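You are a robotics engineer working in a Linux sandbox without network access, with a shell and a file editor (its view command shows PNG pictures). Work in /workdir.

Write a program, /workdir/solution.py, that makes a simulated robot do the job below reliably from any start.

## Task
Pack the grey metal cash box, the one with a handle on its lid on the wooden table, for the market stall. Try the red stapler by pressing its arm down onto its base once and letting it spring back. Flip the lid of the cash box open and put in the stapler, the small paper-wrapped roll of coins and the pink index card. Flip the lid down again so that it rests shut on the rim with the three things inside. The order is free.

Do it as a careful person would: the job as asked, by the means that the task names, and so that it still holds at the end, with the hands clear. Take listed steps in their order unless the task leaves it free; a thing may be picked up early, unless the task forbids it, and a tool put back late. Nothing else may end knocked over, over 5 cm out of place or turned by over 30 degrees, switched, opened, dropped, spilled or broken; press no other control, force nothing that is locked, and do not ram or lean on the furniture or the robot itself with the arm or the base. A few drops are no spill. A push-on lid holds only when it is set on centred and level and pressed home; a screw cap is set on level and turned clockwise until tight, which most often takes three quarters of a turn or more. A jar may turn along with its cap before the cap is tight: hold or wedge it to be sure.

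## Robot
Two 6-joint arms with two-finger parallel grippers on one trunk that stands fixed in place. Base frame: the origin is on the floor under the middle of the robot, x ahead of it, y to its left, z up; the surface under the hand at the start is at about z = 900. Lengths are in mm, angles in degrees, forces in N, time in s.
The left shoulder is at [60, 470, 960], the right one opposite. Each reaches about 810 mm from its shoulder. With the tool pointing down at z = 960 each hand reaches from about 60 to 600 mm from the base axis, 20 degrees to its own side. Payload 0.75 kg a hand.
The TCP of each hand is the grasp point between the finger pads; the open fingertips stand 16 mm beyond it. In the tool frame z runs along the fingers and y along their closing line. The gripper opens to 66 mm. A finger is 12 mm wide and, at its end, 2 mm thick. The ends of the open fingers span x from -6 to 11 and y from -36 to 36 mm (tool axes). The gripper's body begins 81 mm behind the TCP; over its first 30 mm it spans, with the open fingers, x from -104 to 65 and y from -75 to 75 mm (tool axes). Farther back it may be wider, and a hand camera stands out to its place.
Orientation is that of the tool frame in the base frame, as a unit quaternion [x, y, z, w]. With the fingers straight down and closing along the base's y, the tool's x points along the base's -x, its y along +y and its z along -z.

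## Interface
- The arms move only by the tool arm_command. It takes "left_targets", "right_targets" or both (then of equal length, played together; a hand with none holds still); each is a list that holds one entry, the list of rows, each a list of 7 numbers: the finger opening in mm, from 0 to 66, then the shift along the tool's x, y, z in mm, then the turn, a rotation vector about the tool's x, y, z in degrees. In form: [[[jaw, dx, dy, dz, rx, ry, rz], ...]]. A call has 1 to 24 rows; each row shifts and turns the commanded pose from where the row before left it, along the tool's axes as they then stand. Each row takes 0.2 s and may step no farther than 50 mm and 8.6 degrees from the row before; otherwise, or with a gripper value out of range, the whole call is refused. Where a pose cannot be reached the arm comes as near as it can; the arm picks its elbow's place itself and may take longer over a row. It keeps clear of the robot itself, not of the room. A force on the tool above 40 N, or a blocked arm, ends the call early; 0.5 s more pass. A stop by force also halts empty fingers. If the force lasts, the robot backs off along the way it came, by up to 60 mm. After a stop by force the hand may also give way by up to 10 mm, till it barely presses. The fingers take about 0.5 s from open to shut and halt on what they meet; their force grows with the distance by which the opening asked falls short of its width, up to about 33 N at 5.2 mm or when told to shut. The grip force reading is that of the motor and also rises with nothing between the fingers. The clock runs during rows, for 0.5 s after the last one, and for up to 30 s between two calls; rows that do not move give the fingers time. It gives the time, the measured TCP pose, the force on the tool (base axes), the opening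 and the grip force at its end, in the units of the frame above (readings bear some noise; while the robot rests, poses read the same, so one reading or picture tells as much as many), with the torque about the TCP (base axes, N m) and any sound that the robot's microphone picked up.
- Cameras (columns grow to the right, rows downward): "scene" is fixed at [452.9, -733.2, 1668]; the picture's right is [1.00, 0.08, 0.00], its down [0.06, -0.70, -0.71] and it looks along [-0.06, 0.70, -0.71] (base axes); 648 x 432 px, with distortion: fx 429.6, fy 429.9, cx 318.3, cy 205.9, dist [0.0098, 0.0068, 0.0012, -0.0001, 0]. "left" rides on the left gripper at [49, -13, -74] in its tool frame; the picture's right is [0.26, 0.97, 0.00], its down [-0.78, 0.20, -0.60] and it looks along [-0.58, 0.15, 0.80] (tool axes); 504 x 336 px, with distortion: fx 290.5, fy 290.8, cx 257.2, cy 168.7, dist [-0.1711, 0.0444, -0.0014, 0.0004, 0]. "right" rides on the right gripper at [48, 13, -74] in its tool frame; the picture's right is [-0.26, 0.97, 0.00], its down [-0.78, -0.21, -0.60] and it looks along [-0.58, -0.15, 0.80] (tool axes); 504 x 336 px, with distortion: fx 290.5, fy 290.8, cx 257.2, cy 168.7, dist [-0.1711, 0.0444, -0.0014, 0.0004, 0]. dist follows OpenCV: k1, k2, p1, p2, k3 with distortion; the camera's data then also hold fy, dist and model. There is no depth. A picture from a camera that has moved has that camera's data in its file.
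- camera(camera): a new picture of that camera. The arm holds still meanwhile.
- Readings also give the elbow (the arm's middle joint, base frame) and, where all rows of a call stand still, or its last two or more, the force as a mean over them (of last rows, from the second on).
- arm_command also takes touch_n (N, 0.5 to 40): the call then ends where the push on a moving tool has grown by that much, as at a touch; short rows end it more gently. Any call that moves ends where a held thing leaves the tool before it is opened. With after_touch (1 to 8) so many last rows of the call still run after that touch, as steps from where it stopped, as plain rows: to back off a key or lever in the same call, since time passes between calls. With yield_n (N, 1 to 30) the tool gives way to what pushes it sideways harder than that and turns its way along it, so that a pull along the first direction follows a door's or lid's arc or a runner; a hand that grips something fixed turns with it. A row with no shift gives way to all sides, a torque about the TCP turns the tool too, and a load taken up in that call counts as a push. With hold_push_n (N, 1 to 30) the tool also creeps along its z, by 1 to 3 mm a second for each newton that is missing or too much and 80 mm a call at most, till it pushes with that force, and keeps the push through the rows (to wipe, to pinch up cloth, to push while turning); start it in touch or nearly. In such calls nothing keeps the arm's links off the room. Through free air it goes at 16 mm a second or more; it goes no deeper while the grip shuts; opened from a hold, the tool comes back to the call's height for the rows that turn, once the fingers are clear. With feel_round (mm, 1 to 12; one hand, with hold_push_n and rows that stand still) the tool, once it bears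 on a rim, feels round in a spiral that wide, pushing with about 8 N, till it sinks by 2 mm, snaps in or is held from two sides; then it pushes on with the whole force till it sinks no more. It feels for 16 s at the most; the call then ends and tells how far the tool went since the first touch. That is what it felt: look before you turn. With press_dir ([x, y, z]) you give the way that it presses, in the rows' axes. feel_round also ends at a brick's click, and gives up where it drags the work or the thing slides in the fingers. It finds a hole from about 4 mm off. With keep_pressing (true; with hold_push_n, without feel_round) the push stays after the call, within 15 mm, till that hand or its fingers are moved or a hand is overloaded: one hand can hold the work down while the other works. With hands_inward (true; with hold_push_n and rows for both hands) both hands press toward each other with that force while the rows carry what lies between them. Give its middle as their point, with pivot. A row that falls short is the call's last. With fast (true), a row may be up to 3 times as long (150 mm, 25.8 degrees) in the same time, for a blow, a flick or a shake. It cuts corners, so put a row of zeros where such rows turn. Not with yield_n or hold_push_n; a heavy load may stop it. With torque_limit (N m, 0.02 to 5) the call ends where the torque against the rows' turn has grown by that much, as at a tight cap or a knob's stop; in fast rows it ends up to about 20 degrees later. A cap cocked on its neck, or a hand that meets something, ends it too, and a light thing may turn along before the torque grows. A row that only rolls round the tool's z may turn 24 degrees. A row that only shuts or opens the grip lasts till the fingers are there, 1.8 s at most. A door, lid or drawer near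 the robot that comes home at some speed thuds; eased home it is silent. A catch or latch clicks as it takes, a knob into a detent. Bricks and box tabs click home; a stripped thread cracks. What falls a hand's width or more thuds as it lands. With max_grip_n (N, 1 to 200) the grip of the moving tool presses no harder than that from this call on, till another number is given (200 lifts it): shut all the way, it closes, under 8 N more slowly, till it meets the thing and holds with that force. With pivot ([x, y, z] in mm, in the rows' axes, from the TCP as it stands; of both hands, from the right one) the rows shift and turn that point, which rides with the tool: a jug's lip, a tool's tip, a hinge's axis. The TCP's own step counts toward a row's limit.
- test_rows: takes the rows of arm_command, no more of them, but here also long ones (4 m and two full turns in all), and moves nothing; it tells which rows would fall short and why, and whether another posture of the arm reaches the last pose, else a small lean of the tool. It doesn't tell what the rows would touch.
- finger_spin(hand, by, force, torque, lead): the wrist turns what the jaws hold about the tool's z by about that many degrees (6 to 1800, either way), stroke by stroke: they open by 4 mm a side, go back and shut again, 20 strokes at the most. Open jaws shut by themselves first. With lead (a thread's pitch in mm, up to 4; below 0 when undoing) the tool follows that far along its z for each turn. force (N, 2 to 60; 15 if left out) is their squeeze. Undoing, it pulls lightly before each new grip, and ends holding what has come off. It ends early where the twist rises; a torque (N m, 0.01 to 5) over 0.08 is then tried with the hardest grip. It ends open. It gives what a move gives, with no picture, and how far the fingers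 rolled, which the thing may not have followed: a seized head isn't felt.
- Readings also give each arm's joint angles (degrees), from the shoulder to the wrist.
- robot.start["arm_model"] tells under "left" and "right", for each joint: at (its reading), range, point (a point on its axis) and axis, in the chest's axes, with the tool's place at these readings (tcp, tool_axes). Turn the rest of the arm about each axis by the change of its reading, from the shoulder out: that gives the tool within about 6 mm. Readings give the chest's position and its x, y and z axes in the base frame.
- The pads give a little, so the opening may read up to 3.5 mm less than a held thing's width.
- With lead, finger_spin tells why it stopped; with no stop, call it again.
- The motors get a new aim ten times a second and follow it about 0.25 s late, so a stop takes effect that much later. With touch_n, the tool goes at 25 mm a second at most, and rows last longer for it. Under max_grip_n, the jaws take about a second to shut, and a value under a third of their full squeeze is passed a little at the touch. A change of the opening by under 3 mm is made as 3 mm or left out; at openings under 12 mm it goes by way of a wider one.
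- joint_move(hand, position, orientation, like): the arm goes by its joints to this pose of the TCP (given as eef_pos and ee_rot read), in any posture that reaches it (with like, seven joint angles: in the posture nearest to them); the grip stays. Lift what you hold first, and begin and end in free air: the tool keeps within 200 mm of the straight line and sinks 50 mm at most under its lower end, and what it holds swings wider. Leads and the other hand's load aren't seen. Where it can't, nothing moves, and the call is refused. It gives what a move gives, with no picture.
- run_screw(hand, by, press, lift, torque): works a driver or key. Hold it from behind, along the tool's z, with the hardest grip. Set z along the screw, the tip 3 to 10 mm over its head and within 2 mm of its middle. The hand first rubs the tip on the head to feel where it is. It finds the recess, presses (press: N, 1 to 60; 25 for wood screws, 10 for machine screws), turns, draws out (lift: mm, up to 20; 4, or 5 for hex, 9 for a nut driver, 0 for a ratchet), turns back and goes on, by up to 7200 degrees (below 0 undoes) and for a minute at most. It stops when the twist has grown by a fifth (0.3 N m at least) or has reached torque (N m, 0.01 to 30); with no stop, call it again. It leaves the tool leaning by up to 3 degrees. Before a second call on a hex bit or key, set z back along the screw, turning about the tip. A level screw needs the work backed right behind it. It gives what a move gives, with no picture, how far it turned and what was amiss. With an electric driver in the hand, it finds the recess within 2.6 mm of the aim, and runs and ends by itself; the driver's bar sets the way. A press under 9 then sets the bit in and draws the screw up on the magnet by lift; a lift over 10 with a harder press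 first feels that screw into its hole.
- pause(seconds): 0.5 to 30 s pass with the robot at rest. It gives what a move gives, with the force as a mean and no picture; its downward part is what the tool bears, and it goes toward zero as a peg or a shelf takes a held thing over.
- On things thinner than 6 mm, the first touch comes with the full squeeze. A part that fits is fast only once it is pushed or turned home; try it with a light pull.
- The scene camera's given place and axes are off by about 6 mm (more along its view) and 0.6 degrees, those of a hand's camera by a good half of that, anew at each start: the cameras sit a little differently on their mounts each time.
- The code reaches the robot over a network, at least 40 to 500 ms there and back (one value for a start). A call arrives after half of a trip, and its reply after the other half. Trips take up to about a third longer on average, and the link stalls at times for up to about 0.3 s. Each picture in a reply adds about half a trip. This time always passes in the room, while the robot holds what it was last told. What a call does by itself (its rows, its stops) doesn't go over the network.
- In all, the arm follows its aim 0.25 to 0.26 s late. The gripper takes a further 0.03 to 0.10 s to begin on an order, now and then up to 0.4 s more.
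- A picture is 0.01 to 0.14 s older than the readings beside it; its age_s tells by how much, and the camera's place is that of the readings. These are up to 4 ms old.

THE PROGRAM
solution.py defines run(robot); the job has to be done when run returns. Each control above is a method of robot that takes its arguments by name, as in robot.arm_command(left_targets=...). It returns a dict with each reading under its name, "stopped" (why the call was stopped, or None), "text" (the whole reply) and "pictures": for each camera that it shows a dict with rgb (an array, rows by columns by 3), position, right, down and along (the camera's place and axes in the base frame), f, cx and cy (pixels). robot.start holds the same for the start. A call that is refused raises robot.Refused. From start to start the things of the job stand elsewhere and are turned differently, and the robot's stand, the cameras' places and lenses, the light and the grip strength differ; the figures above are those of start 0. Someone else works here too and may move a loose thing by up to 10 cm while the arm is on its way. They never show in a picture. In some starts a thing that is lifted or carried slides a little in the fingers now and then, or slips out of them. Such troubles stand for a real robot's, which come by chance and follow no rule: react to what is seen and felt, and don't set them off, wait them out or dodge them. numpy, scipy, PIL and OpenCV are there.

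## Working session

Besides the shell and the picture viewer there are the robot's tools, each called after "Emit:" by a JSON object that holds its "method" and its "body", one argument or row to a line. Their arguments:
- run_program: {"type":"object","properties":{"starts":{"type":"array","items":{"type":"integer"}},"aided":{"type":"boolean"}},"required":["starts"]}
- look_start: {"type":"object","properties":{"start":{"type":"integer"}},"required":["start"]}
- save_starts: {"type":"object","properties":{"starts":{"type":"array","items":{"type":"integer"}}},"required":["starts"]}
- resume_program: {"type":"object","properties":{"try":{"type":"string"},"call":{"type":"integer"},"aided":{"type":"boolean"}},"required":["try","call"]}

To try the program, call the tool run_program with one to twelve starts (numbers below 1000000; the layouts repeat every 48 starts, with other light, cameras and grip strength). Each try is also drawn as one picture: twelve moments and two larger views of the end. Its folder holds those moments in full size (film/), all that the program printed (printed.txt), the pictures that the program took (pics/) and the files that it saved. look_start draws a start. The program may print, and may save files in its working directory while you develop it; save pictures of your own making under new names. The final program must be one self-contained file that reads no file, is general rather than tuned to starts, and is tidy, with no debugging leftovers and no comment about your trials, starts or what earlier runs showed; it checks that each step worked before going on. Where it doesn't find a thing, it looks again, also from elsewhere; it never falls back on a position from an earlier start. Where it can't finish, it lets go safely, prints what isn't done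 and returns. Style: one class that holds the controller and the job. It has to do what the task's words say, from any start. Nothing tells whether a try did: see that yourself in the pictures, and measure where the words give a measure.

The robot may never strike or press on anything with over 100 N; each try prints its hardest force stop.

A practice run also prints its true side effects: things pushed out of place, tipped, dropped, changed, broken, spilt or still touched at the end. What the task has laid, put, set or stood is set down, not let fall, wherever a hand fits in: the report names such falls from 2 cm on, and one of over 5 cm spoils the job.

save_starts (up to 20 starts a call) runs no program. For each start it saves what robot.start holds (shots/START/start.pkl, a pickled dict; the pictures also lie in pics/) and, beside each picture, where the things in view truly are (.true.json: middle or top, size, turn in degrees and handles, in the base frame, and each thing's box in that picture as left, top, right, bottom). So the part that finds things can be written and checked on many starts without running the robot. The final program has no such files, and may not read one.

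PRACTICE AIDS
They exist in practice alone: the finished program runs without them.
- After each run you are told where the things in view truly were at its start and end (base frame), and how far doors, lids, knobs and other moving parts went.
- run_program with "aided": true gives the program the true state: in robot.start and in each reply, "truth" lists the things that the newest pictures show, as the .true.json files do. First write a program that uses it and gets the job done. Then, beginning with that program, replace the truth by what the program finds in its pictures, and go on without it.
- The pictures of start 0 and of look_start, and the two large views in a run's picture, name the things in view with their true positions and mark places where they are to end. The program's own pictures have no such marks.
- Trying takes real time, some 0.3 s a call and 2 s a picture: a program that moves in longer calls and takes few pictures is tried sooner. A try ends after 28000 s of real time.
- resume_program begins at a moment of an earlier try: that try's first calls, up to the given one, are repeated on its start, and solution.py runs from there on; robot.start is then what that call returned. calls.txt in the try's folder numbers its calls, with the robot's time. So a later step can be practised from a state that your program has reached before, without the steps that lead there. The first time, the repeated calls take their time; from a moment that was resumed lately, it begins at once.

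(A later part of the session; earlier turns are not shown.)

```bash
cd /workdir; cat parts/i_things.py parts/j_card.py
```

```text
    # ------------------------------------------------------ stapler and coins

    def press_poses(self, *leaning):
        """Tool poses well over the stapler's nose, just over it, and with its arm down."""
        return self.pose_of(STAPLER) @ shift([52, 52, 54], 0, [90, 62, 38]) @ downward(*columns(*leaning)) @ tips()

    def plan_press(self):
        blocks = self.blocks(self.lid, [STAPLER])

        def recipe(arm, pitch, roll, flip):
            slacks = self.slacks(arm, self.press_poses(pitch, roll, flip), 14, blocks)
            return slacks, (pitch / 30) ** 2 + (roll / 25) ** 2

        return self.plans(recipe, [(-28, 28), (-24, 24), (0, 1)])

    def try_stapler(self):
        """Press the stapler's arm down step by step, till it is low and goes no further, and let it spring back."""
        if not self.things[STAPLER].found:
            self.rediscover(STAPLER)
        plans = self.plan_press()
        if not plans:
            self.set_aside(STAPLER)
        plan = self.best(plans or self.plan_press(), "the stapler cannot be pressed")
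        arm = plan.arm
        over, on, down = self.prepare(arm, STAPLER, partial(self.press_poses, *plan.values))
        self.set_jaw(arm, 14)
        self.glide(arm, on, 10)
        self.settle(arm)
        left = np.inf
        for depth in (8, 16, 22, 28, 34, 40, 46, 52, 58, 64):
            stopped = self.attempt(partial(self.glide, arm, shift(z=-depth) @ on, free=False))
            left, before = min(left, (self.tool(arm) - down)[Z, 3]), left
            if stopped or left < -8 or left < 6 and before - left < 0.8:
                break
        self.pressed = -8 < left < 6 or "thud" in self.heard
        self.glide(arm, over, 10, False)
        if not self.pressed:
            raise Setback("the stapler's arm did not go down onto its base")

    @staticmethod
    def grasp(name, along, pitch, roll, flip):
        """The tool's pose in the frame of the stapler or the coin roll."""
        height, depth = (43, 21) if name == STAPLER else (12.5, 8 - abs(roll) / 6)
        return shift(along, 0, height) @ downward(pitch, roll, flip) @ tips(-depth)

    @staticmethod
    def awkwardness(along, pitch, roll, _):
        return (along / 20) ** 2 + (pitch / 55) ** 2 + (roll / 35) ** 2

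    def handling_slacks(self, arm, name, pose, grasp, blocks, taking):
        """Slacks of taking a thing up from a pose, or of setting it down there."""
        tool = pose @ grasp
        poses = stacked(shift(z=LIFT) @ tool, shift(z=LIFT / 2) @ tool, tool, tool @ shift(z=-25),
                        tool @ shift(z=-BACK_OFF))
        jaw = GRIPS[name].taking if taking else GRIPS[name].leaving
        slacks = self.slacks(arm, poses, jaw, blocks, touch=dict.fromkeys(("table", "floor", CARD), 22))
        return slacks if taking else slacks + [self.thing_slack(name, stacked(pose, shift(z=LIFT) @ pose), blocks)]

    def in_box(self, x, y, yaw):
        return self.pose_of(BOX) @ shift(x, y, BOX_FLOOR) @ turn(Z, yaw)

    def plan_packing(self, name, take=True, reserved=()):
        """Plans to take the stapler or the coin roll and to put it into the open box, if possible off some balls."""
        blocks = self.blocks(LID_OPEN, [name])

        def recipe(arm, x, y, yaw, *values):
            spot, grasp = self.in_box(x, y, yaw), self.grasp(name, *values)
            slacks = self.handling_slacks(arm, name, spot, grasp, blocks, False)
            if take:
                slacks += self.handling_slacks(arm, name, self.pose_of(name), grasp, blocks, True)
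            return slacks, self.awkwardness(*values) + np.maximum(8 - self.room_among(name, spot, reserved), 0) / 6

        return self.plans(recipe, [(-95, 95), (-55, 55), (-200, 200)] + GRIPS[name].bounds)

    def room_among(self, name, pose, balls):
        """The least room between a thing at a pose and some balls."""
        middle, half = self.things[name].blocks[0]
        balls = np.vstack([np.zeros((0, 4)), *balls])
        balls = balls[balls[:, Z] - balls[:, 3] < TABLE + 2 * half[Z] + AMPLE]
        room = self.distances(apply(inverse(pose), balls[:, :3]), shift(*middle), half) - balls[:, 3]
        return room.min(-1, initial=2 * AMPLE)

    def plan_staging(self, name, next_arm, next_bounds, next_blocks, avoid):
        """Plans to set a thing down elsewhere: clear of some balls, and where a given arm can take it later."""
        blocks, balls = self.blocks(self.lid, [name]), self.things[name].balls

        def recipe(arm, x, y, yaw, *values):
            spot, grasp = lying(x, y, yaw), self.grasp(name, *values[:4])
            next_grasp = turn(Z, 180 * np.round(values[4])) @ self.grasp(name, *values[5:])
            slacks = self.handling_slacks(arm, name, self.pose_of(name), grasp, blocks, True)
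            slacks += self.handling_slacks(arm, name, spot, grasp, blocks, False)
            slacks += self.handling_slacks(next_arm, name, spot, next_grasp, next_blocks, True)
            centres = apply(spot, balls[:, :3])
            rooms = [centres[..., X] - self.edge + 5, self.left_end - 30 - centres[..., Y],
                     self.distances(centres, self.pose_of(BOX), (125, 84, 80))]
            slacks += [(room - balls[:, 3]).min(-1) / AMPLE for room in rooms]
            if self.things[CARD].found:
                room = self.distances(centres, self.pose_of(CARD), (63.5, 38, 60)) - balls[:, 3]
                slacks.append(np.maximum(room.min(-1) / AMPLE, 0))
            return slacks + [self.room_among(name, spot, avoid) / AMPLE - 0.3], self.awkwardness(*values[:4])

        spots = [(self.edge + 25, self.edge + 300), (self.right_end, self.left_end), (-200, 200)]
        return self.plans(recipe, spots + GRIPS[name].bounds + [(0, 1)] + next_bounds)

    def take(self, arm, name, poses):
        """Take a thing up. A function gives the tool's poses: before it, close to it, at it and lifted."""
        _, close, there, lifted = self.prepare(arm, name, poses)
        self.set_jaw(arm, GRIPS[name].taking)
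        self.glide(arm, close)
        self.settle(arm)
        self.glide(arm, there, 8)
        self.grip(arm, name, GRIPS[name].widths)
        arm.load, arm.taken, self.things[name].found = name, there, False
        self.glide(arm, lifted, 12)
        if not self.holds(arm):
            raise Setback(f"the {name} has slipped from the fingers")

    def holds(self, arm):
        return arm.width >= GRIPS[arm.load].widths[0]

    def put(self, arm, tool):
        """Carry the load to a pose of the tool, lower it till it rests and let go."""
        box = self.place_of(BOX)
        self.travel(arm, self.joints_for(arm, shift(z=LIFT) @ tool))
        self.observe(self.picture(arm.name))
        self.check_unmoved(BOX, box)
        self.glide(arm, shift(z=15) @ tool, 12)
        self.settle(arm)
        self.sink(arm, 36)
        self.let_go(arm)
        self.glide(arm, self.tool(arm) @ shift(z=-BACK_OFF), 12, False)

    def let_go(self, arm):
        name, arm.load = arm.load, None
        self.believe(name, place_in(self.tool(arm) @ arm.grip), 12)
        self.set_jaw(arm, GRIPS[name].leaving)

    def move_thing(self, name, plan, spot):
        """Carry out a plan for the stapler or the coin roll. A function gives the pose for its first values."""
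        arm, grasp = plan.arm, self.grasp(name, *plan.values[3:7])

        def poses():
            tool = self.pose_of(name) @ grasp
            return tool @ shift(z=-BACK_OFF), tool @ shift(z=-25), tool, shift(z=LIFT) @ tool

        arm.grip = inverse(grasp)
        self.take(arm, name, poses)
        self.put(arm, spot(*plan.values[:3]) @ grasp)

    def set_aside(self, name, avoid=(), stand=None):
        """Move a thing out of some balls' way, to where it can be packed from; if need be, by way of both arms."""
        with self.supposing(self.place_of(BOX) if stand is None else stand):
            packings, later = self.plan_packing(name, take=False), self.blocks(LID_OPEN, [name])
        packer = self.best(packings, f"the {name} cannot be put into the box").arm

        def direct():
            for packing in packings:
                bounds = [(value, value) for value in packing.values[3:]]
                for plan in self.plan_staging(name, packing.arm, bounds, later, avoid):
                    plan.cost += packing.cost
                    yield plan

        plans = list(direct())
        if self.least_cost(plans) > 5:
            relay = self.plan_staging(name, packer, GRIPS[name].bounds, self.blocks(self.lid, [name]), ())
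            if self.least_cost(relay) < self.least_cost(plans) - 4:
                self.restage(name, relay)
                plans = list(direct())
        self.restage(name, plans)

    def restage(self, name, plans):
        plan = self.best(plans, f"there is no other place for the {name}")
        self.move_thing(name, plan, lying)
        self.find(plan.arm, name)

    def loose(self):
        """The things that still lie on the table and may be set aside."""
        return [name for name in (STAPLER, COINS) if self.things[name].found]

    def easiest(self, planner, complaint):
        """A planner's best plan; where the loose things make that much harder, the best one without them."""
        plans = planner(())
        if self.least_cost(plans) > 2.5 and self.loose():
            free = planner(self.loose())
            plans = free if self.least_cost(free) < self.least_cost(plans) - 1.5 else plans
        return self.best(plans, complaint)

    def in_the_way(self, swept):
        return [name for name in self.loose() if self.room_among(name, self.pose_of(name), swept) < 0]

    def clear_way(self, planner, complaint):
        """A planner's easiest plan, with the things set aside that are in its way."""
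        plan = self.easiest(planner, complaint)
        for name in self.in_the_way(plan.swept):
            self.set_aside(name, plan.swept)
        return plan

    def pack_thing(self, name):
        last = self.plan_packing(STAPLER) if name == COINS and STAPLER in self.loose() else []
        reserved = self.best(last).swept if last else ()
        plans = self.plan_packing(name, reserved=reserved)
        if not plans:
            self.set_aside(name)
            plans = self.plan_packing(name, reserved=reserved)
        self.move_thing(name, self.best(plans, f"the {name} cannot be brought into the box"), self.in_box)

    # ------------------------------------------------------------------- card
    # The card is slid part way over the table's edge, pinched there by its faces, and laid
    # into the box with its far edge first.

    def drag_poses(self, inside, y, *leaning):
        """Poses of the tool and of the card, from over where it lies to a place some way inside the table's edge."""
        x, start, yaw = self.place_of(CARD)
        y, *leaning = columns(y, *leaning)
        shares, heights = np.r_[0, np.linspace(0, 1, 6), 1], np.r_[50, np.ones(6), 50]
        x, y = x + shares * (self.edge + inside - x), start + shares * (y - start)
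        return lying(x + 12, y, 0, heights) @ aimed(*leaning) @ tips(), lying(x, y, yaw)

    def pinch_poses(self, card, out, aside, azimuth, dip, flip):
        """Tool poses on the way to the card and away with it, and the tool's pose in the held card's frame."""
        point = shift(self.edge - out, card[..., Y, 3] + aside, TABLE + 0.5)
        pinch = shift(z=10) @ point @ sidelong(azimuth, dip, flip) @ tips()
        poses = stacked(pinch @ shift(z=-BACK_OFF), pinch @ shift(z=-25), pinch, shift(z=LIFT + 20) @ pinch)
        return poses, inverse(card) @ point @ sidelong(azimuth, 0, flip) @ tips()

    def pinch_slacks(self, arm, card, values, blocks):
        poses, grasp = self.pinch_poses(card, *values)
        point = apply(grasp @ inverse(tips()), np.zeros((1, 3)))[..., 0, :]
        inset = np.minimum(63.5 - abs(point[..., X]), 38 - abs(point[..., Y]))
        fingers = self.hand_balls(GRIPS[CARD].taking)
        centres = apply(inverse(card) @ poses[..., 2, :, :], fingers[:, :3])
        room = (self.distances(centres, np.eye(4), (63.5, 38, 1)) - fingers[:, 3]).min(-1)
        lever = np.cross(grasp[..., :3, Z], point)[..., Z]
        slacks = self.slacks(arm, poses, GRIPS[CARD].taking, blocks) + [(inset - 8) / 7, room / 6]
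        return slacks, (lever / 50) ** 2, grasp

    def laying_poses(self, grasp, x, y, yaw, dip):
        """Poses of the card, on its far edge in the box, and of the tool: over it, there and backed off."""
        azimuth = bearing(grasp[..., Y, Z], grasp[..., X, Z])
        far = 63.5 * abs(grasp[..., X, Z]) + 38 * abs(grasp[..., Y, Z])
        edge = turn(Z, azimuth) @ shift(far)
        card = self.in_box(x, y, yaw) @ edge @ turn(Y, dip) @ inverse(edge)
        tool = card @ grasp
        return card, stacked(shift(z=LIFT) @ tool, tool, tool @ shift(z=-BACK_OFF))

    def laying_slacks(self, arm, grasp, values, blocks):
        card, poses = self.laying_poses(grasp, *values)
        slacks = self.slacks(arm, poses, GRIPS[CARD].leaving, blocks)
        slacks.append(self.thing_slack(CARD, stacked(self.in_box(*values[:3]), card, shift(z=LIFT) @ card), blocks) + 0.25)
        height = card[..., Z, 3] - TABLE - BOX_FLOOR
        return slacks + [(45 - height) / 15]

    def plan_pinch(self, without):
        """Plans to pinch the card where it lies and to lay it into the box."""
        blocks = self.blocks(LID_OPEN, [CARD, *without])

        def recipe(arm, *values):
            slacks, dislike, grasp = self.pinch_slacks(arm, self.pose_of(CARD), values[:5], blocks)
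            return slacks + self.laying_slacks(arm, grasp, values[5:], blocks), dislike

        return self.plans(recipe, PINCH + LAYING)

    def plan_drag(self, without):
        """Plans to slide the card to a place from which one of the arms can pack it."""
        blocks, (_, start, yaw) = self.blocks(LID_OPEN, [CARD, *without]), self.place_of(CARD)

        def way_slack(y):
            return self.thing_slack(CARD, self.drag_poses(CARD_INSIDE, y, 0, 0, 0)[1][..., 2:, :, :], blocks)

        def onward(arm, y, *values):
            card = lying(self.edge + CARD_INSIDE, y, yaw)
            slacks, dislike, grasp = self.pinch_slacks(arm, card, values[:5], blocks)
            slacks += self.laying_slacks(arm, grasp, values[5:], blocks) + [way_slack(y)]
            return slacks, dislike + abs(y - start) / 300

        def recipe(arm, azimuth, tilt, roll):
            poses = self.drag_poses(CARD_INSIDE, pinch.values[0], azimuth, tilt, roll)[0]
            return self.slacks(arm, poses, 0, blocks, touch={"table": 30}), (tilt / 25) ** 2

        pinches = self.plans(onward, [(start - 330, min(start + 60, self.left_end - 70))] + PINCH + LAYING)
        pinch = min(pinches, key=lambda plan: plan.cost, default=None)
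        plans = self.plans(recipe, [(-180, 180), (0, 30), (-200, 200)]) if pinch else []
        for plan in plans:
            plan.values, plan.cost = np.r_[pinch.values[0], plan.values], plan.cost + pinch.cost
            plan.swept += pinch.swept
        return plans

    def drag_card(self, plan, inside):
        """Slide the card with the fingertips, then see how it lies to the table's edge."""
        arm = plan.arm
        poses = self.prepare(arm, CARD, lambda: self.drag_poses(inside, *plan.values)[0])
        self.set_jaw(arm, 0)
        self.glide(arm, shift(z=12) @ poses[1])
        self.settle(arm)
        if not self.sink(arm, 33, 6):
            raise Setback("the fingers did not meet the card")
        start, card = self.tool(arm), self.pose_of(CARD)
        pressing = shift(z=(self.tool_at(arm, arm.goal) - poses[1])[Z, 3])
        try:
            self.glide(arm, pressing @ poses[-2], 8, False)
        finally:
            self.believe(CARD, place_in(shift(*(self.tool(arm) - start)[:2, 3]) @ card), 12)
        self.glide(arm, shift(z=50) @ self.tool(arm), free=False)
        view = self.find(arm, CARD)
        self.measure_edge([view], np.round(self.edge) + np.arange(-14, 15.0), card[Y, 3] + np.arange(-260, 40, 3.0))

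    def pack_card(self):
        if self.place_of(CARD)[X] > self.edge + CARD_INSIDE + 8 or not self.plan_pinch(self.loose()):
            plan = self.clear_way(self.plan_drag, "the card cannot be slid to a good place")
            self.drag_card(plan, CARD_INSIDE + 22)
            self.drag_card(plan, CARD_INSIDE)
        plan = self.clear_way(self.plan_pinch, "the card cannot be taken from where it lies")
        arm, (_, grasp) = plan.arm, self.pinch_poses(self.pose_of(CARD), *plan.values[:5])
        arm.grip = inverse(grasp)
        self.take(arm, CARD, lambda: self.pinch_poses(self.pose_of(CARD), *plan.values[:5])[0])
        self.put(arm, self.laying_poses(grasp, *plan.values[5:])[1][1])
```

```bash
cd /workdir; cat parts/e_vision.py
```

```text
    # ---------------------------------------------------------------- seeing
    # One Gaussian estimate holds the places of the things together with the errors of the
    # joints and of the cameras' mounts. Every picture refines it by the things' outlines.

    def start_estimate(self):
        spreads = {("scene", "mount"): [5, 5, 10, 0.6, 0.6, 0.6]}
        for hand in ("left", "right"):
            spreads[hand, "offset"] = [0.8, 1, 0.8, 2.5, 1.3, 2.5]
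            spreads[hand, "sag"] = [1e-3, 0.04, 0.15, 0.4, 0.4, 1e-3]
            spreads[hand, "mount"] = [2.3, 2.3, 5, 0.35, 0.35, 0.35]
        spreads.update({name: [1, 1, 1] for name in self.things})
        ends = np.cumsum([len(spread) for spread in spreads.values()])
        self.slots = {key: np.arange(end - len(spread), end) for (key, spread), end in zip(spreads.items(), ends)}
        self.state = np.zeros(ends[-1])
        self.covariance = np.diag(np.concatenate(list(spreads.values())) ** 2.0)

    def place_of(self, name):
        return self.state[self.slots[name]].copy()

    def pose_of(self, name, state=None):
        return lying(*np.moveaxis((self.state if state is None else state)[..., self.slots[name]], -1, 0))

    def forget(self, key, values, spread):
        """Start a part of the estimate afresh."""
        slots = self.slots[key]
        self.state[slots] = values
        self.covariance[slots, :] = self.covariance[:, slots] = 0
        self.covariance[slots, slots] = np.square(spread)

    def believe(self, name, place, spread=8.0):
        self.forget(name, place, [spread, spread, spread / 2])
        self.things[name].found = True

    def camera_pose(self, view, state=None):
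        state = self.state if state is None else state
        pose = view.mount @ motion(state[..., self.slots[view.name, "mount"]])
        return self.carrier_pose(view, state) @ pose

    def carrier_pose(self, view, state):
        if view.name == "scene":
            return np.eye(4)
        arm = self.arms[view.name]
        return self.tool_at(arm, view.joints + self.joint_errors(arm, view.torques, state))

    @staticmethod
    def pixels(view, points):
        """Where points, given in the camera's frame, show in the picture."""
        depth = np.maximum(points[..., Z], 1)
        x, y = points[..., X] / depth, points[..., Y] / depth
        k1, k2, p1, p2, _ = view.distortion
        square = np.minimum(x * x + y * y, 2.5)
        gain = 1 + square * (k1 + square * k2)
        bent = np.stack([x * gain + 2 * p1 * x * y + p2 * (square + 2 * x * x),
                         y * gain + 2 * p2 * x * y + p1 * (square + 2 * y * y)], -1)
        return np.clip(bent * view.focal + view.centre, -3000, 3000)

    @staticmethod
    def sample(image, pixels, outside=0.0):
        pixels = pixels.astype(np.float32)
        return cv2.remap(image, pixels[..., 0], pixels[..., 1], cv2.INTER_LINEAR, borderValue=outside)

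    def level_pixels(self, view, xs, ys, z):
        """Pixels of a level grid, rows along x and columns along y."""
        grid = np.stack(np.broadcast_arrays(xs[:, None], ys[None, :], z), -1)
        return self.pixels(view, apply(inverse(self.camera_pose(view)), grid))

    def make_view(self, name, picture):
        """A picture with its camera's model, the parts hidden by the arms, and its colour maps."""
        pose = shift(*picture["position"])
        axes = np.column_stack([picture["right"], picture["down"], picture["along"]])
        pose[:3, :3] = Rotation.from_matrix(axes).as_matrix()
        view = SimpleNamespace(name=name, mount=pose, distortion=np.array(picture["dist"], float),
                               focal=np.array([picture["f"], picture["fy"]]),
                               centre=np.array([picture["cx"], picture["cy"]]),
                               rgb=np.asarray(picture["rgb"], np.float32))
        if name != "scene":
            arm = self.arms[name]
            view.joints, view.jaw = arm.read, arm.width
            view.torques = self.weight_torques(arm, arm.read)
            view.mount = inverse(self.tool_at(arm, arm.read)) @ pose
        view.arms = [(arm, self.true_joints(arm), arm.width, self.load_balls(arm)) for arm in self.arms.values()]
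        view.hidden = self.hidden_by_arms(view)
        view.maps = self.colour_maps(view)
        return view

    def hidden_by_arms(self, view):
        height, width = view.rgb.shape[:2]
        grid = np.stack(np.meshgrid(np.arange(1.5, width, 4), np.arange(1.5, height, 4)), -1)
        rays = cv2.undistortPoints(((grid - view.centre) / view.focal).reshape(-1, 1, 2), np.eye(3), view.distortion)
        rays = np.c_[rays[:, 0], np.ones(len(rays))]
        rays /= np.linalg.norm(rays, axis=1, keepdims=True)
        hidden = np.zeros(len(rays), bool)
        for arm, joints, jaw, load in view.arms:
            if arm.name == view.name:
                joints = view.joints + self.joint_errors(arm, view.torques, self.state)
            balls = np.vstack([self.hand_balls(jaw), np.maximum(load, [-np.inf] * 3 + [24])])
            centres, radii = self.arm_balls(arm, joints, balls)
            centres = apply(inverse(self.camera_pose(view)), centres)
            distances = np.linalg.norm(centres, axis=1)
            radii = radii + (2 if arm.name == view.name else 10)
            apart = distances > radii + 12
            hidden |= (rays @ centres[apart].T > np.sqrt(distances[apart] ** 2 - radii[apart] ** 2)).any(1)
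        return cv2.resize(hidden.reshape(grid.shape[:2]).astype(np.float32), (width, height))

    def colour_maps(self, view):
        """How much each pixel is of each colour, from 0 to 1, judged against the table's wood."""
        logs = np.log(cv2.GaussianBlur(view.rgb, (0, 0), 0.7) + 6)
        features = np.dstack([logs[..., 0] - logs[..., 1], logs[..., 1] - logs[..., 2], logs[..., 1]])
        pixels = self.level_pixels(view, np.arange(300, 620, 8.0), np.arange(-450, 400, 8.0), TABLE)
        red, yellow, light = self.sample(features, pixels)[self.sample(view.hidden, pixels, 1) < 0.1].T
        wood = (red + yellow > 0.18) & (red + yellow < 0.65) & (abs(red - yellow) < 0.18) & (light > 3.9)
        if wood.sum() > 40:
            self.wood[view.name] = np.median([red[wood], yellow[wood], light[wood]], axis=1)
        table = self.wood.get(view.name, np.array([0.16, 0.2, 5.0]))
        red, yellow, light = np.moveaxis(features - table.astype(np.float32), -1, 0)
        warmth = red + yellow

        def above(values, level, softness):
            return np.clip(0.5 + (values - np.float32(level)) / softness, 0, 1)

        lit = above(light, -1.5, 0.4)
        return {
            "light": light,
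            "line": cv2.morphologyEx(light, cv2.MORPH_BLACKHAT, np.ones((7, 7), np.uint8)) * 3,
            "cool": above(-warmth, 0.12, 0.16),
            "dark": above(-light, 0.85, 0.4),
            "grey": above(-warmth, 0.12, 0.16) * above(warmth, -0.385, 0.07) * above(yellow - red, -0.25, 0.1) * lit,
            "pink": above(red - yellow, 0.2, 0.16) * above(-yellow, 0.07, 0.08) * above(-red, -0.5, 0.15) * lit,
            "red": above(red, 0.3, 0.25) * above(red - yellow, 0.33, 0.2) * above(yellow, -0.27, 0.1),
            "orange": above(warmth, 0.25, 0.3) * above(yellow, 0.03, 0.1) * above(light, -0.9, 0.3),
            "brown": above(warmth, 0.17, 0.2) * above(yellow, 0.02, 0.1) * above(-light, 0.05, 0.3) * lit,
        }

    def probes_of(self, name):
        if name == BOX and self.lid:
            upright = apply(hinged(self.lid), np.array([(x, y, 66) for x in (-110, 0, 110) for y in (-30, 65)]))
            probes = border_probes(121, 80, 12, 6, 22) + border_probes(125, 84, 52, 5, 22)
            return np.vstack([probes, np.c_[upright, np.ones(len(upright))]])
        return np.array(self.things[name].probes, float)

    def match_scores(self, name, view, xs, ys, yaws):
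        """How well the thing fits a picture at each place of a grid: about 1 at best."""
        thing, probes, cell = self.things[name], self.probes_of(name), xs[1] - xs[0]
        pad = int(np.hypot(probes[:, X], probes[:, Y]).max() / cell) + 2
        wide_x, wide_y = (axis[0] + cell * np.arange(-pad, len(axis) + pad) for axis in (xs, ys))
        evidence = (view.maps[thing.colour] - 0.5) * (1 - view.hidden)
        layers = {z: self.sample(evidence, self.level_pixels(view, wide_x, wide_y, TABLE + z))
                  for z in set(probes[:, Z])}
        scores = np.zeros((len(yaws), len(xs), len(ys)), np.float32)
        for score, yaw in zip(scores, yaws):
            cells = np.round(apply(turn(Z, yaw), probes[:, :3]) / cell).astype(int) + pad
            for (i, j, _), (z, weight) in zip(cells, probes[:, 2:]):
                score += np.float32(weight) * layers[z][i:i + len(xs), j:j + len(ys)]
        return scores / np.maximum(probes[:, 3], 0).sum()

    def match_grid(self, name, view, place, leeway, cell, yaws):
        """Places around a given one, and their scores."""
        xs, ys = (middle + np.arange(-half, half + cell / 2, cell) for middle, half in zip(place, leeway))
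        yaws = place[2] + yaws
        places = np.stack(np.meshgrid(yaws, xs, ys, indexing="ij"), -1)[..., [1, 2, 0]]
        on_table = xs[:, None] > (self.edge or 0) + 25 * (name == STAMP)
        return places, self.match_scores(name, view, xs, ys, yaws) * on_table

    def discover(self, name, views):
        """Search the table for a thing, in pictures that may be some cm out of line."""
        thing, total = self.things[name], 0
        middle, leeway = thing.zone
        for view in views:
            places, scores = self.match_grid(name, view, (*middle, 0), leeway, 3.5, np.arange(0, thing.period, 9))
            for other in self.things:
                if other != name and self.things[other].found:
                    offsets = apply(inverse(self.pose_of(other)), np.dstack([places[0, ..., :2], 0 * scores[0]]))
                    half = abs(self.things[other].parts[0]).max(0) + 8 if other != BOX or not self.lid else [0, 0]
                    scores[:, (abs(offsets[..., X]) < half[X]) & (abs(offsets[..., Y]) < half[Y])] = 0
            scores = np.clip(scores - thing.sure / 2, 0, None)
            total = total + maximum_filter(scores, (3, 9, 9), mode="wrap") + 0.2 * scores
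        thing.found = False
        if total.max() > thing.sure * 0.7:
            self.believe(name, places[np.unravel_index(total.argmax(), total.shape)], 15)

    def varied_states(self):
        return self.state + 1e-3 * np.vstack([np.zeros(len(self.state)), np.eye(len(self.state))])

    def track(self, name, view, aimed_at=False):
        """Match a known thing in a picture, also if it has been moved. Tells whether it shows."""
        thing, states = self.things[name], self.varied_states()
        to_camera = inverse(self.camera_pose(view, states))
        pixels = self.pixels(view, apply(to_camera @ self.pose_of(name, states), np.vstack(thing.parts)))
        slopes = (pixels[1:] - pixels[0]).reshape(len(self.state), -1).T
        slopes = np.linalg.pinv(slopes[:, self.slots[name]]) @ slopes
        doubt = slopes @ self.covariance @ slopes.T + np.diag([3.0, 3.0, 4.0]) ** 2
        reach = {CARD: 90, COINS: 90, PRESS: 0}.get(name, 54)
        places, scores = self.match_grid(name, view, self.place_of(name), (129, 129), 3, np.arange(-reach, reach + 1, 6))
        offsets = places - self.place_of(name)
        surprise = ((offsets @ np.linalg.inv(doubt)) * offsets).sum(-1)
        best = np.unravel_index((scores - 0.012 * np.minimum(surprise, 16)).argmax(), scores.shape)
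        if scores[best] < thing.sure:
            return False
        if surprise[best] > 16:
            if not aimed_at and scores[best] < 1.5 * thing.sure:
                return False
            self.believe(name, places[best], 20)
            return self.track(name, view)
        places, scores = self.match_grid(name, view, places[best], (20, 20), 1, np.arange(-16, 17, 2))
        places, weights = places.reshape(-1, 3), np.exp((scores.ravel() - scores.max()) / 0.02)
        noise = np.cov(places.T, aweights=weights, bias=True) + np.eye(3) * thing.blur ** 2
        gain = self.covariance @ slopes.T @ np.linalg.inv(slopes @ self.covariance @ slopes.T + noise)
        self.state = self.state + gain @ (np.average(places, 0, weights) - self.place_of(name))
        self.covariance = self.covariance - gain @ slopes @ self.covariance
        return True

    def spots(self, name):
        """Some points that a look at the thing should take in."""
        thing = self.things[name]
        points = np.vstack([thing.parts[0], apply(hinged(self.lid), thing.parts[1])] if name == BOX else thing.parts)
        return apply(self.pose_of(name), points[::len(points) // 12 | 1] * [1.1, 1.1, 1])

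    def outline_of(self, view, pose, shape, least_spacing):
        """Points along a convex part's outline, their pixels and their outward normals."""
        x, y, z = apply(pose, shape).mean(0)
        facing = apply(turn(X, bearing(y, np.hypot(x, z))) @ turn(Y, -bearing(x, z)) @ pose, shape)
        if facing[:, Z].min() < 10 or z < 0:
            return None
        hull = cv2.convexHull((1000 * facing[:, :2] / facing[:, 2:]).astype(np.float32), returnPoints=False)
        hull = shape[np.r_[hull[:, 0], hull[0]]]
        lengths = np.r_[0, np.cumsum(np.linalg.norm(np.diff(hull, axis=0), axis=1))]
        spacing = max(np.linalg.norm([x, y, z]) * 5 / view.focal[0], least_spacing)
        marks = np.arange(0, lengths[-1] - 0.3, spacing)[:, None] + [0, 0.3]
        points = np.stack([np.interp(marks, lengths, column) for column in hull.T], -1)
        return self.with_normals(view, pose, points[:, 0], points[:, 1])

    def with_normals(self, view, pose, points, neighbours):
        pixels = self.pixels(view, apply(pose, points))
        tangents = self.pixels(view, apply(pose, neighbours)) - pixels
        return points, pixels, tangents[:, ::-1] * [1, -1] / (np.linalg.norm(tangents, axis=1, keepdims=True) + 1e-9)

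    def finger_samples(self, view):
        """Outlines of the fingertips: per part its owner (none), colour, points, pixels and normals."""
        pose = inverse(self.camera_pose(view)) @ self.carrier_pose(view, self.state)
        outlines = [self.outline_of(view, pose, (FINGER + [0, view.jaw / 2, 0]) * [1, side, 1], 1.5) for side in (1, -1)]
        return [(None, "dark", *(part[outline[0][:, Z] > -4] for part in outline)) for outline in outlines]

    def thing_samples(self, view):
        """The same for the things, as far as nothing else stands before or behind their outlines."""
        to_camera = inverse(self.camera_pose(view))
        cover, outlines = view.hidden.copy(), []
        for name, thing in self.things.items():
            shapes = [thing.parts[0], apply(hinged(self.lid), thing.parts[1])] if name == BOX else thing.parts
            for shape in shapes if thing.found else []:
                outline = self.outline_of(view, to_camera @ self.pose_of(name), shape, 4)
                if outline is not None:
                    cv2.fillPoly(cover, [np.round(outline[1]).astype(np.int32)], 1.0)
                    if name in (BOX, STAPLER, CARD):
                        outlines.append((name, outline))
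        samples = []
        for name, (points, pixels, normals) in outlines:
            clear = self.sample(cover, (pixels + 3 * normals)[None], 1)[0] < 0.1
            clear &= (points[:, Z] > 30) | (name != BOX)
            samples.append((name, self.things[name].colour, points[clear], pixels[clear], normals[clear]))
        if self.things[BOX].found and not self.lid:
            samples.append(self.seam_samples(view, to_camera @ self.pose_of(BOX)))
        return [sample for sample in samples if len(sample[2])]

    def seam_samples(self, view, pose):
        """The same for the dark line between the box and its shut lid, on the walls that face the camera."""
        along = np.arange(-108, 109, 8.0)
        points = np.array([(x, y, 53) for x in along[abs(along) > 40] for y in (-84, 84)]
                          + [(x, y, 53) for y in along[abs(along) < 70] for x in (-125, 125)])
        outward = np.where(abs(points) == [125, 84, 0], np.sign(points), 0)
        to_eye = inverse(pose)[:3, 3] - points
        facing = (to_eye * outward).sum(1) > 0.3 * np.linalg.norm(to_eye, axis=1)
        points, pixels, normals = self.with_normals(view, pose, points, points + np.cross(outward, [0, 0, 0.3]))
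        clear = facing & (self.sample(view.hidden, pixels[None], 1)[0] < 0.1)
        return BOX, "line", points[clear], pixels[clear], normals[clear]

    def find_edges(self, view, owner, colour, pixels, normals, reach):
        """How far along each normal the part's colour ends, and whether it plainly does so."""
        offsets = np.arange(-int(reach.max()) - 4, int(reach.max()) + 5)
        lines = pixels[:, None] + normals[:, None] * offsets[:, None]
        share = self.sample(view.maps[colour], lines)
        blocked = self.sample(view.hidden if owner else np.zeros_like(view.hidden), lines, 1) > 0.1
        windows = np.lib.stride_tricks.sliding_window_view
        kernel = [0, 0, 0, 1, 1.6, 1, 0, 0, 0] if colour == "line" else [1, 1, 1, 0.6, 0, -0.6, -1, -1, -1]
        drop = windows(share, 9, axis=1) @ np.array(kernel) / 3.6
        drop[windows(blocked, 9, axis=1).any(-1) | (abs(offsets[4:-4]) > reach[:, None])] = 0
        rows = np.arange(len(pixels))
        best = (drop * (1 - 0.3 * (offsets[4:-4] / reach[:, None]) ** 2)).argmax(1)
        if colour == "line":
            near = share[rows[:, None], best[:, None] + np.arange(2, 7)] ** 2 + 1e-6
            return offsets[4:-4][best] + near @ np.arange(-2, 3) / near.sum(1), drop[rows, best] > 0.2
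        colours = self.sample(view.rgb, lines)[rows[:, None], best[:, None] + np.arange(1, 8)]
        colours = colours - 0.8 * colours.mean(-1, keepdims=True)
        contrast = colours[:, 0] - colours[:, -1]
        inside = np.einsum("ijk,ik->ij", colours - colours[:, -1:], contrast)
        inside = np.clip(inside / (np.square(contrast).sum(1, keepdims=True) + 1e-6), 0, 1)
        return offsets[4:-4][best] + inside.sum(1) - 3.5, drop[rows, best] > 0.4

    def refine(self, views, samples_of):
        """Fit the estimate to the outlines in pictures."""
        prior, stiffness = self.state.copy(), np.linalg.inv(self.covariance)
        for shrink in (1, 0.7, 0.45, 0.3, 0.15, 0, 0):
            states, found = self.varied_states(), []
            for view in views:
                to_camera = inverse(self.camera_pose(view, states))
                for owner, colour, points, pixels, normals in samples_of(view):
                    pose = self.pose_of(owner, states) if owner else self.carrier_pose(view, states)
                    seen = apply(to_camera @ pose, points)
                    slopes = ((self.pixels(view, seen[1:]) - pixels) * normals).sum(-1).T / 1e-3
                    spread = np.sqrt(((slopes @ self.covariance) * slopes).sum(1))
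                    reach = np.clip(shrink * np.minimum(3 * spread, 40), 3, 5 if colour == "line" else None)
                    miss, plain = self.find_edges(view, owner, colour, pixels, normals, reach)
                    noise = np.hypot(1.2, view.focal[0] / seen[0, :, Z]) * (1.5 if colour == "grey" else 1)
                    found.append(np.c_[miss, reach, noise, slopes][plain])
            if sum(map(len, found)) < 12:
                self.state = prior
                return
            found = np.vstack(found)
            (misses, reaches, noises), slopes, change = found[:, :3].T, found[:, 3:], np.zeros(len(prior))
            for scale in (1, 0.5, 0.3, 0.2, 0.2):
                left = misses - slopes @ change
                weights = 1 / (noises ** 2 + (reaches / 4) ** 2) / (1 + (left / (scale * reaches + 0.3)) ** 2)
                information = stiffness + slopes.T @ (slopes * weights[:, None])
                pull = slopes.T @ (weights * misses) + stiffness @ (prior - self.state)
                change = np.linalg.solve(information, pull)
            self.state = self.state + change
        self.covariance = np.linalg.inv(information)

    def fit_fingers(self, arm, views):
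        """Find how a hand's camera truly sits, from the fingertips: they are dark in every picture."""
        own = [view for view in views if view.name == arm.name] + [arm.sight]
        arm.sight.maps["dark"] = np.min([view.maps["dark"] for view in own], 0)
        self.refine([arm.sight], self.finger_samples)
        for view in own:
            view.hidden = self.hidden_by_arms(view)
```

```bash
cd /workdir; cat tools/devlog.py exp/full.py tools/build.py tools/mm.py; ls runs/036_start11/pics | head -50
```

```text
import pickle, faulthandler, traceback, time
np.set_printoptions(precision=1, suppress=True, linewidth=200)
class Tap:
    def __init__(s, robot): s.robot=robot; s.start=robot.start; s.Refused=robot.Refused; s.log=[('start',{},robot.start)]; s.last=robot.start; s.truth={t['name']:t for t in robot.start.get('truth',[])}
    def __getattr__(s, name):
        def call(**k):
            r=getattr(s.robot,name)(**k); s.log.append((name,k,r))
            if name!='camera': s.last=r
            s.truth.update({t['name']:t for t in r.get('truth',[])})
            return r
        return call
def dev(robot, job, seconds=2400):
    faulthandler.dump_traceback_later(seconds, exit=True); tap=Tap(robot)
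    try: job(tap)
    except Exception: print(traceback.format_exc()[-900:])
    finally: pickle.dump(tap.log,open('log.pkl','wb')); faulthandler.cancel_dump_traceback_later()
TN={BOX:'cash box',STAPLER:'stapler',COINS:'coin roll',CARD:'index card',STAMP:'rubber stamp'}
def trace(p, robot, names=('glide','sink','set_jaw','travel','flick')):
    """log every motion with the truth, to trace.txt"""
    out=open('trace.txt','w'); depth=[0]; p.out=out
    def say(*a): print(len(robot.log)-1,*a,file=out,flush=True)
    def tr(n):
        t=robot.truth.get(TN.get(n)); return None if t is None else np.array([*t['centre'],t['yaw'],t.get('tilt',0)])
    last={}
    def wrap(name):
        f=getattr(p,name)
        def g(arm,*a,**k):
            depth[0]+=1
            try: return f(arm,*a,**k)
            finally:
                depth[0]-=1; r=robot.last; T=robot.truth; s=''
                now={n[:4]:tr(n).astype(int).tolist() for n in TN if tr(n) is not None}
                now.update(lid=T.get('cash box lid',{}).get('now'),arm=T.get('stapler arm',{}).get('now'))
                for n,v in now.items():
                    if last.get(n)!=v: s+=' %s%s'%(n,str(v).replace(', ',','))
                last.update(now)
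                if depth[0]==0 or s or r.get('heard'): say(' '*depth[0]+name,arm.name[0],p.tool(arm)[:3,3].round().astype(int),'e',(p.tool(arm)-p.tool_at(arm,arm.goal))[:3,3].round().astype(int),'F',np.round(r[arm.name+'_ft_force']).astype(int),'el%d'%arm.read[2],'w',arm.width,s,r.get('heard',''),(r.get('stopped') or '')[:60])
        setattr(p,name,g)
    for n in names: wrap(n)
    ob=p.observe
    def observe(view,wanted=None):
        shown=ob(view,wanted); s=''
        for n in {wanted or BOX,BOX}:
            t=tr(n)
            if t is not None:
                e=p.place_of(n)-[t[0],t[1],t[3]+180]; e[2]=wrapped(e[2],p.things[n].period if n!=BOX else 360); s+=' %s%s'%(n[:4],e)
        say('  see',view.name[0],wanted,shown,s,'lid',p.lid); return shown
    p.observe=observe
    def step(name):
        f=getattr(p,name)
        def g(*a,**k):
            say('>>',name,*[x if isinstance(x,str) else x.round() if isinstance(x,np.ndarray) and x.size<4 else '' for x in a],'t=%d'%robot.last['time'])
            if name in SAVED: save(p,robot)
            try: return f(*a,**k)
            except Setback as e: say('<< SETBACK',name,e); raise
        setattr(p,name,g)
    for n in ('survey','try_stapler','pack','open_lid','slide_box','set_aside','drag_card','take','put','shut_lid','press_home','recover','rediscover','inspect','park'): step(n)
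    me=p.measure_edge
    def measure_edge(*a):
        me(*a); t=tr(STAMP); c=tr(CARD)
        if t is not None and c is not None: say('  edge %.1f, card inside %.1f true %.1f'%(p.edge,p.place_of(CARD)[0]-p.edge,c[0]-t[0]+60))
    p.measure_edge=measure_edge
SAVED=('try_stapler','pack','shut_lid')
def save(p, robot, name='state'):
    keep={k:v for k,v in vars(p).items() if k not in('robot','out') and not callable(v)}
    pickle.dump((keep,robot.truth),open('%s_%d.pkl'%(name,len(robot.log)-1),'wb'))
def restore(robot, path):
    p=CashBoxPacker.__new__(CashBoxPacker); keep,truth=pickle.load(open(path,'rb')); vars(p).update(keep); p.robot=robot
    robot.truth={**truth,**robot.truth}; p.note(robot.start); return p
def true_place(robot,n):
    t=robot.truth[TN[n]]; return np.array([*t['centre'][:2],t['yaw']+180])
def go_on(p):
    p.anchor=p.anchor; sv=p.survey; p.survey=lambda:None; p.work()
def run(robot):
    def job(robot):
        t=time.process_time(); p=CashBoxPacker(robot); trace(p,robot); p.work()
        print('calls',len(robot.log),'t',int(robot.last['time']),'cpu',int(time.process_time()-t))
    dev(robot,job,3000)
import sys,glob
main=''.join(open(f).read() for f in sorted(glob.glob('/workdir/parts/*.py')))
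if len(sys.argv)>1: main+='\n'+open('/workdir/tools/devlog.py').read()+''.join(open(f).read() for f in sys.argv[1:])
open('/workdir/solution.py','w').write(main); compile(main,'s','exec'); print(main.count('\n'),'lines')
import sys,cv2,numpy as np,os
def mm(files,out='/workdir/view/v.png',cols=3,scale=1.0):
    ims=[]
    for f in files:
        im=cv2.imread(f) if isinstance(f,str) else f
        im=cv2.resize(im,(int(648*scale),int(432*scale)),interpolation=cv2.INTER_CUBIC)
        if isinstance(f,str): cv2.putText(im,os.path.basename(f)[:-4],(3,14),0,0.5,(0,255,255),1)
        ims.append(im)
    while len(ims)%cols: ims.append(np.zeros_like(ims[0]))
    cv2.imwrite(out,np.vstack([np.hstack(ims[i:i+cols]) for i in range(0,len(ims),cols)]))
if __name__=='__main__':
    mm(sys.argv[3:],cols=int(sys.argv[1]),scale=float(sys.argv[2]))
000_left.json
000_left.png
000_right.json
000_right.png
000_scene.json
000_scene.png
003_scene.json
003_scene.png
005_left.json
005_left.png
008_left.json
008_left.png
014_right.json
014_right.png
016_right.json
016_right.png
018_right.json
018_right.png
021_right.json
021_right.png
023_right.json
023_right.png
026_right.json
026_right.png
043_right.json
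043_right.png
046_right.json
046_right.png
049_right.json
049_right.png
052_right.json
052_right.png
058_right.json
058_right.png
075_right.json
075_right.png
079_right.json
079_right.png
085_right.json
085_right.png
091_right.json
091_right.png
094_right.json
094_right.png
097_right.json
097_right.png
102_right.json
102_right.png
109_right.json
109_right.png
```

```bash
cd /workdir; grep -n "camera" runs/036_start11/calls.txt | sed -n 15,30p | cut -c1-100; sed -n 64,72p runs/036_start11/calls.txt | cut -c1-120; cd runs/036_start11/pics; python3 ../../../tools/mm.py 2 1 079_right.png 085_right.png 091_right.png 097_right.png 102_right.png 109_right.png
```

```text
60:60 105.1 s camera
63:63 112.2 s camera
68:68 119.1 s camera
73:73 131.8 s camera
75:75 141.8 s camera
78:78 149.0 s camera
82:82 154.7 s camera
87:87 167.8 s camera
89:89 175.9 s camera
94:94 185.7 s camera
100:100 193.6 s camera
105:105 207.1 s camera
107:107 216.8 s camera
111:111 225.5 s camera
116:116 232.4 s camera
120:120 241.4 s camera
64 114.1 s arm_command
65 115.2 s arm_command
66 117.3 s arm_command
67 118.9 s arm_command
68 119.1 s camera
69 121.5 s arm_command
70 123.2 s arm_command
71 129.7 s arm_command
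72 131.6 s arm_command
```

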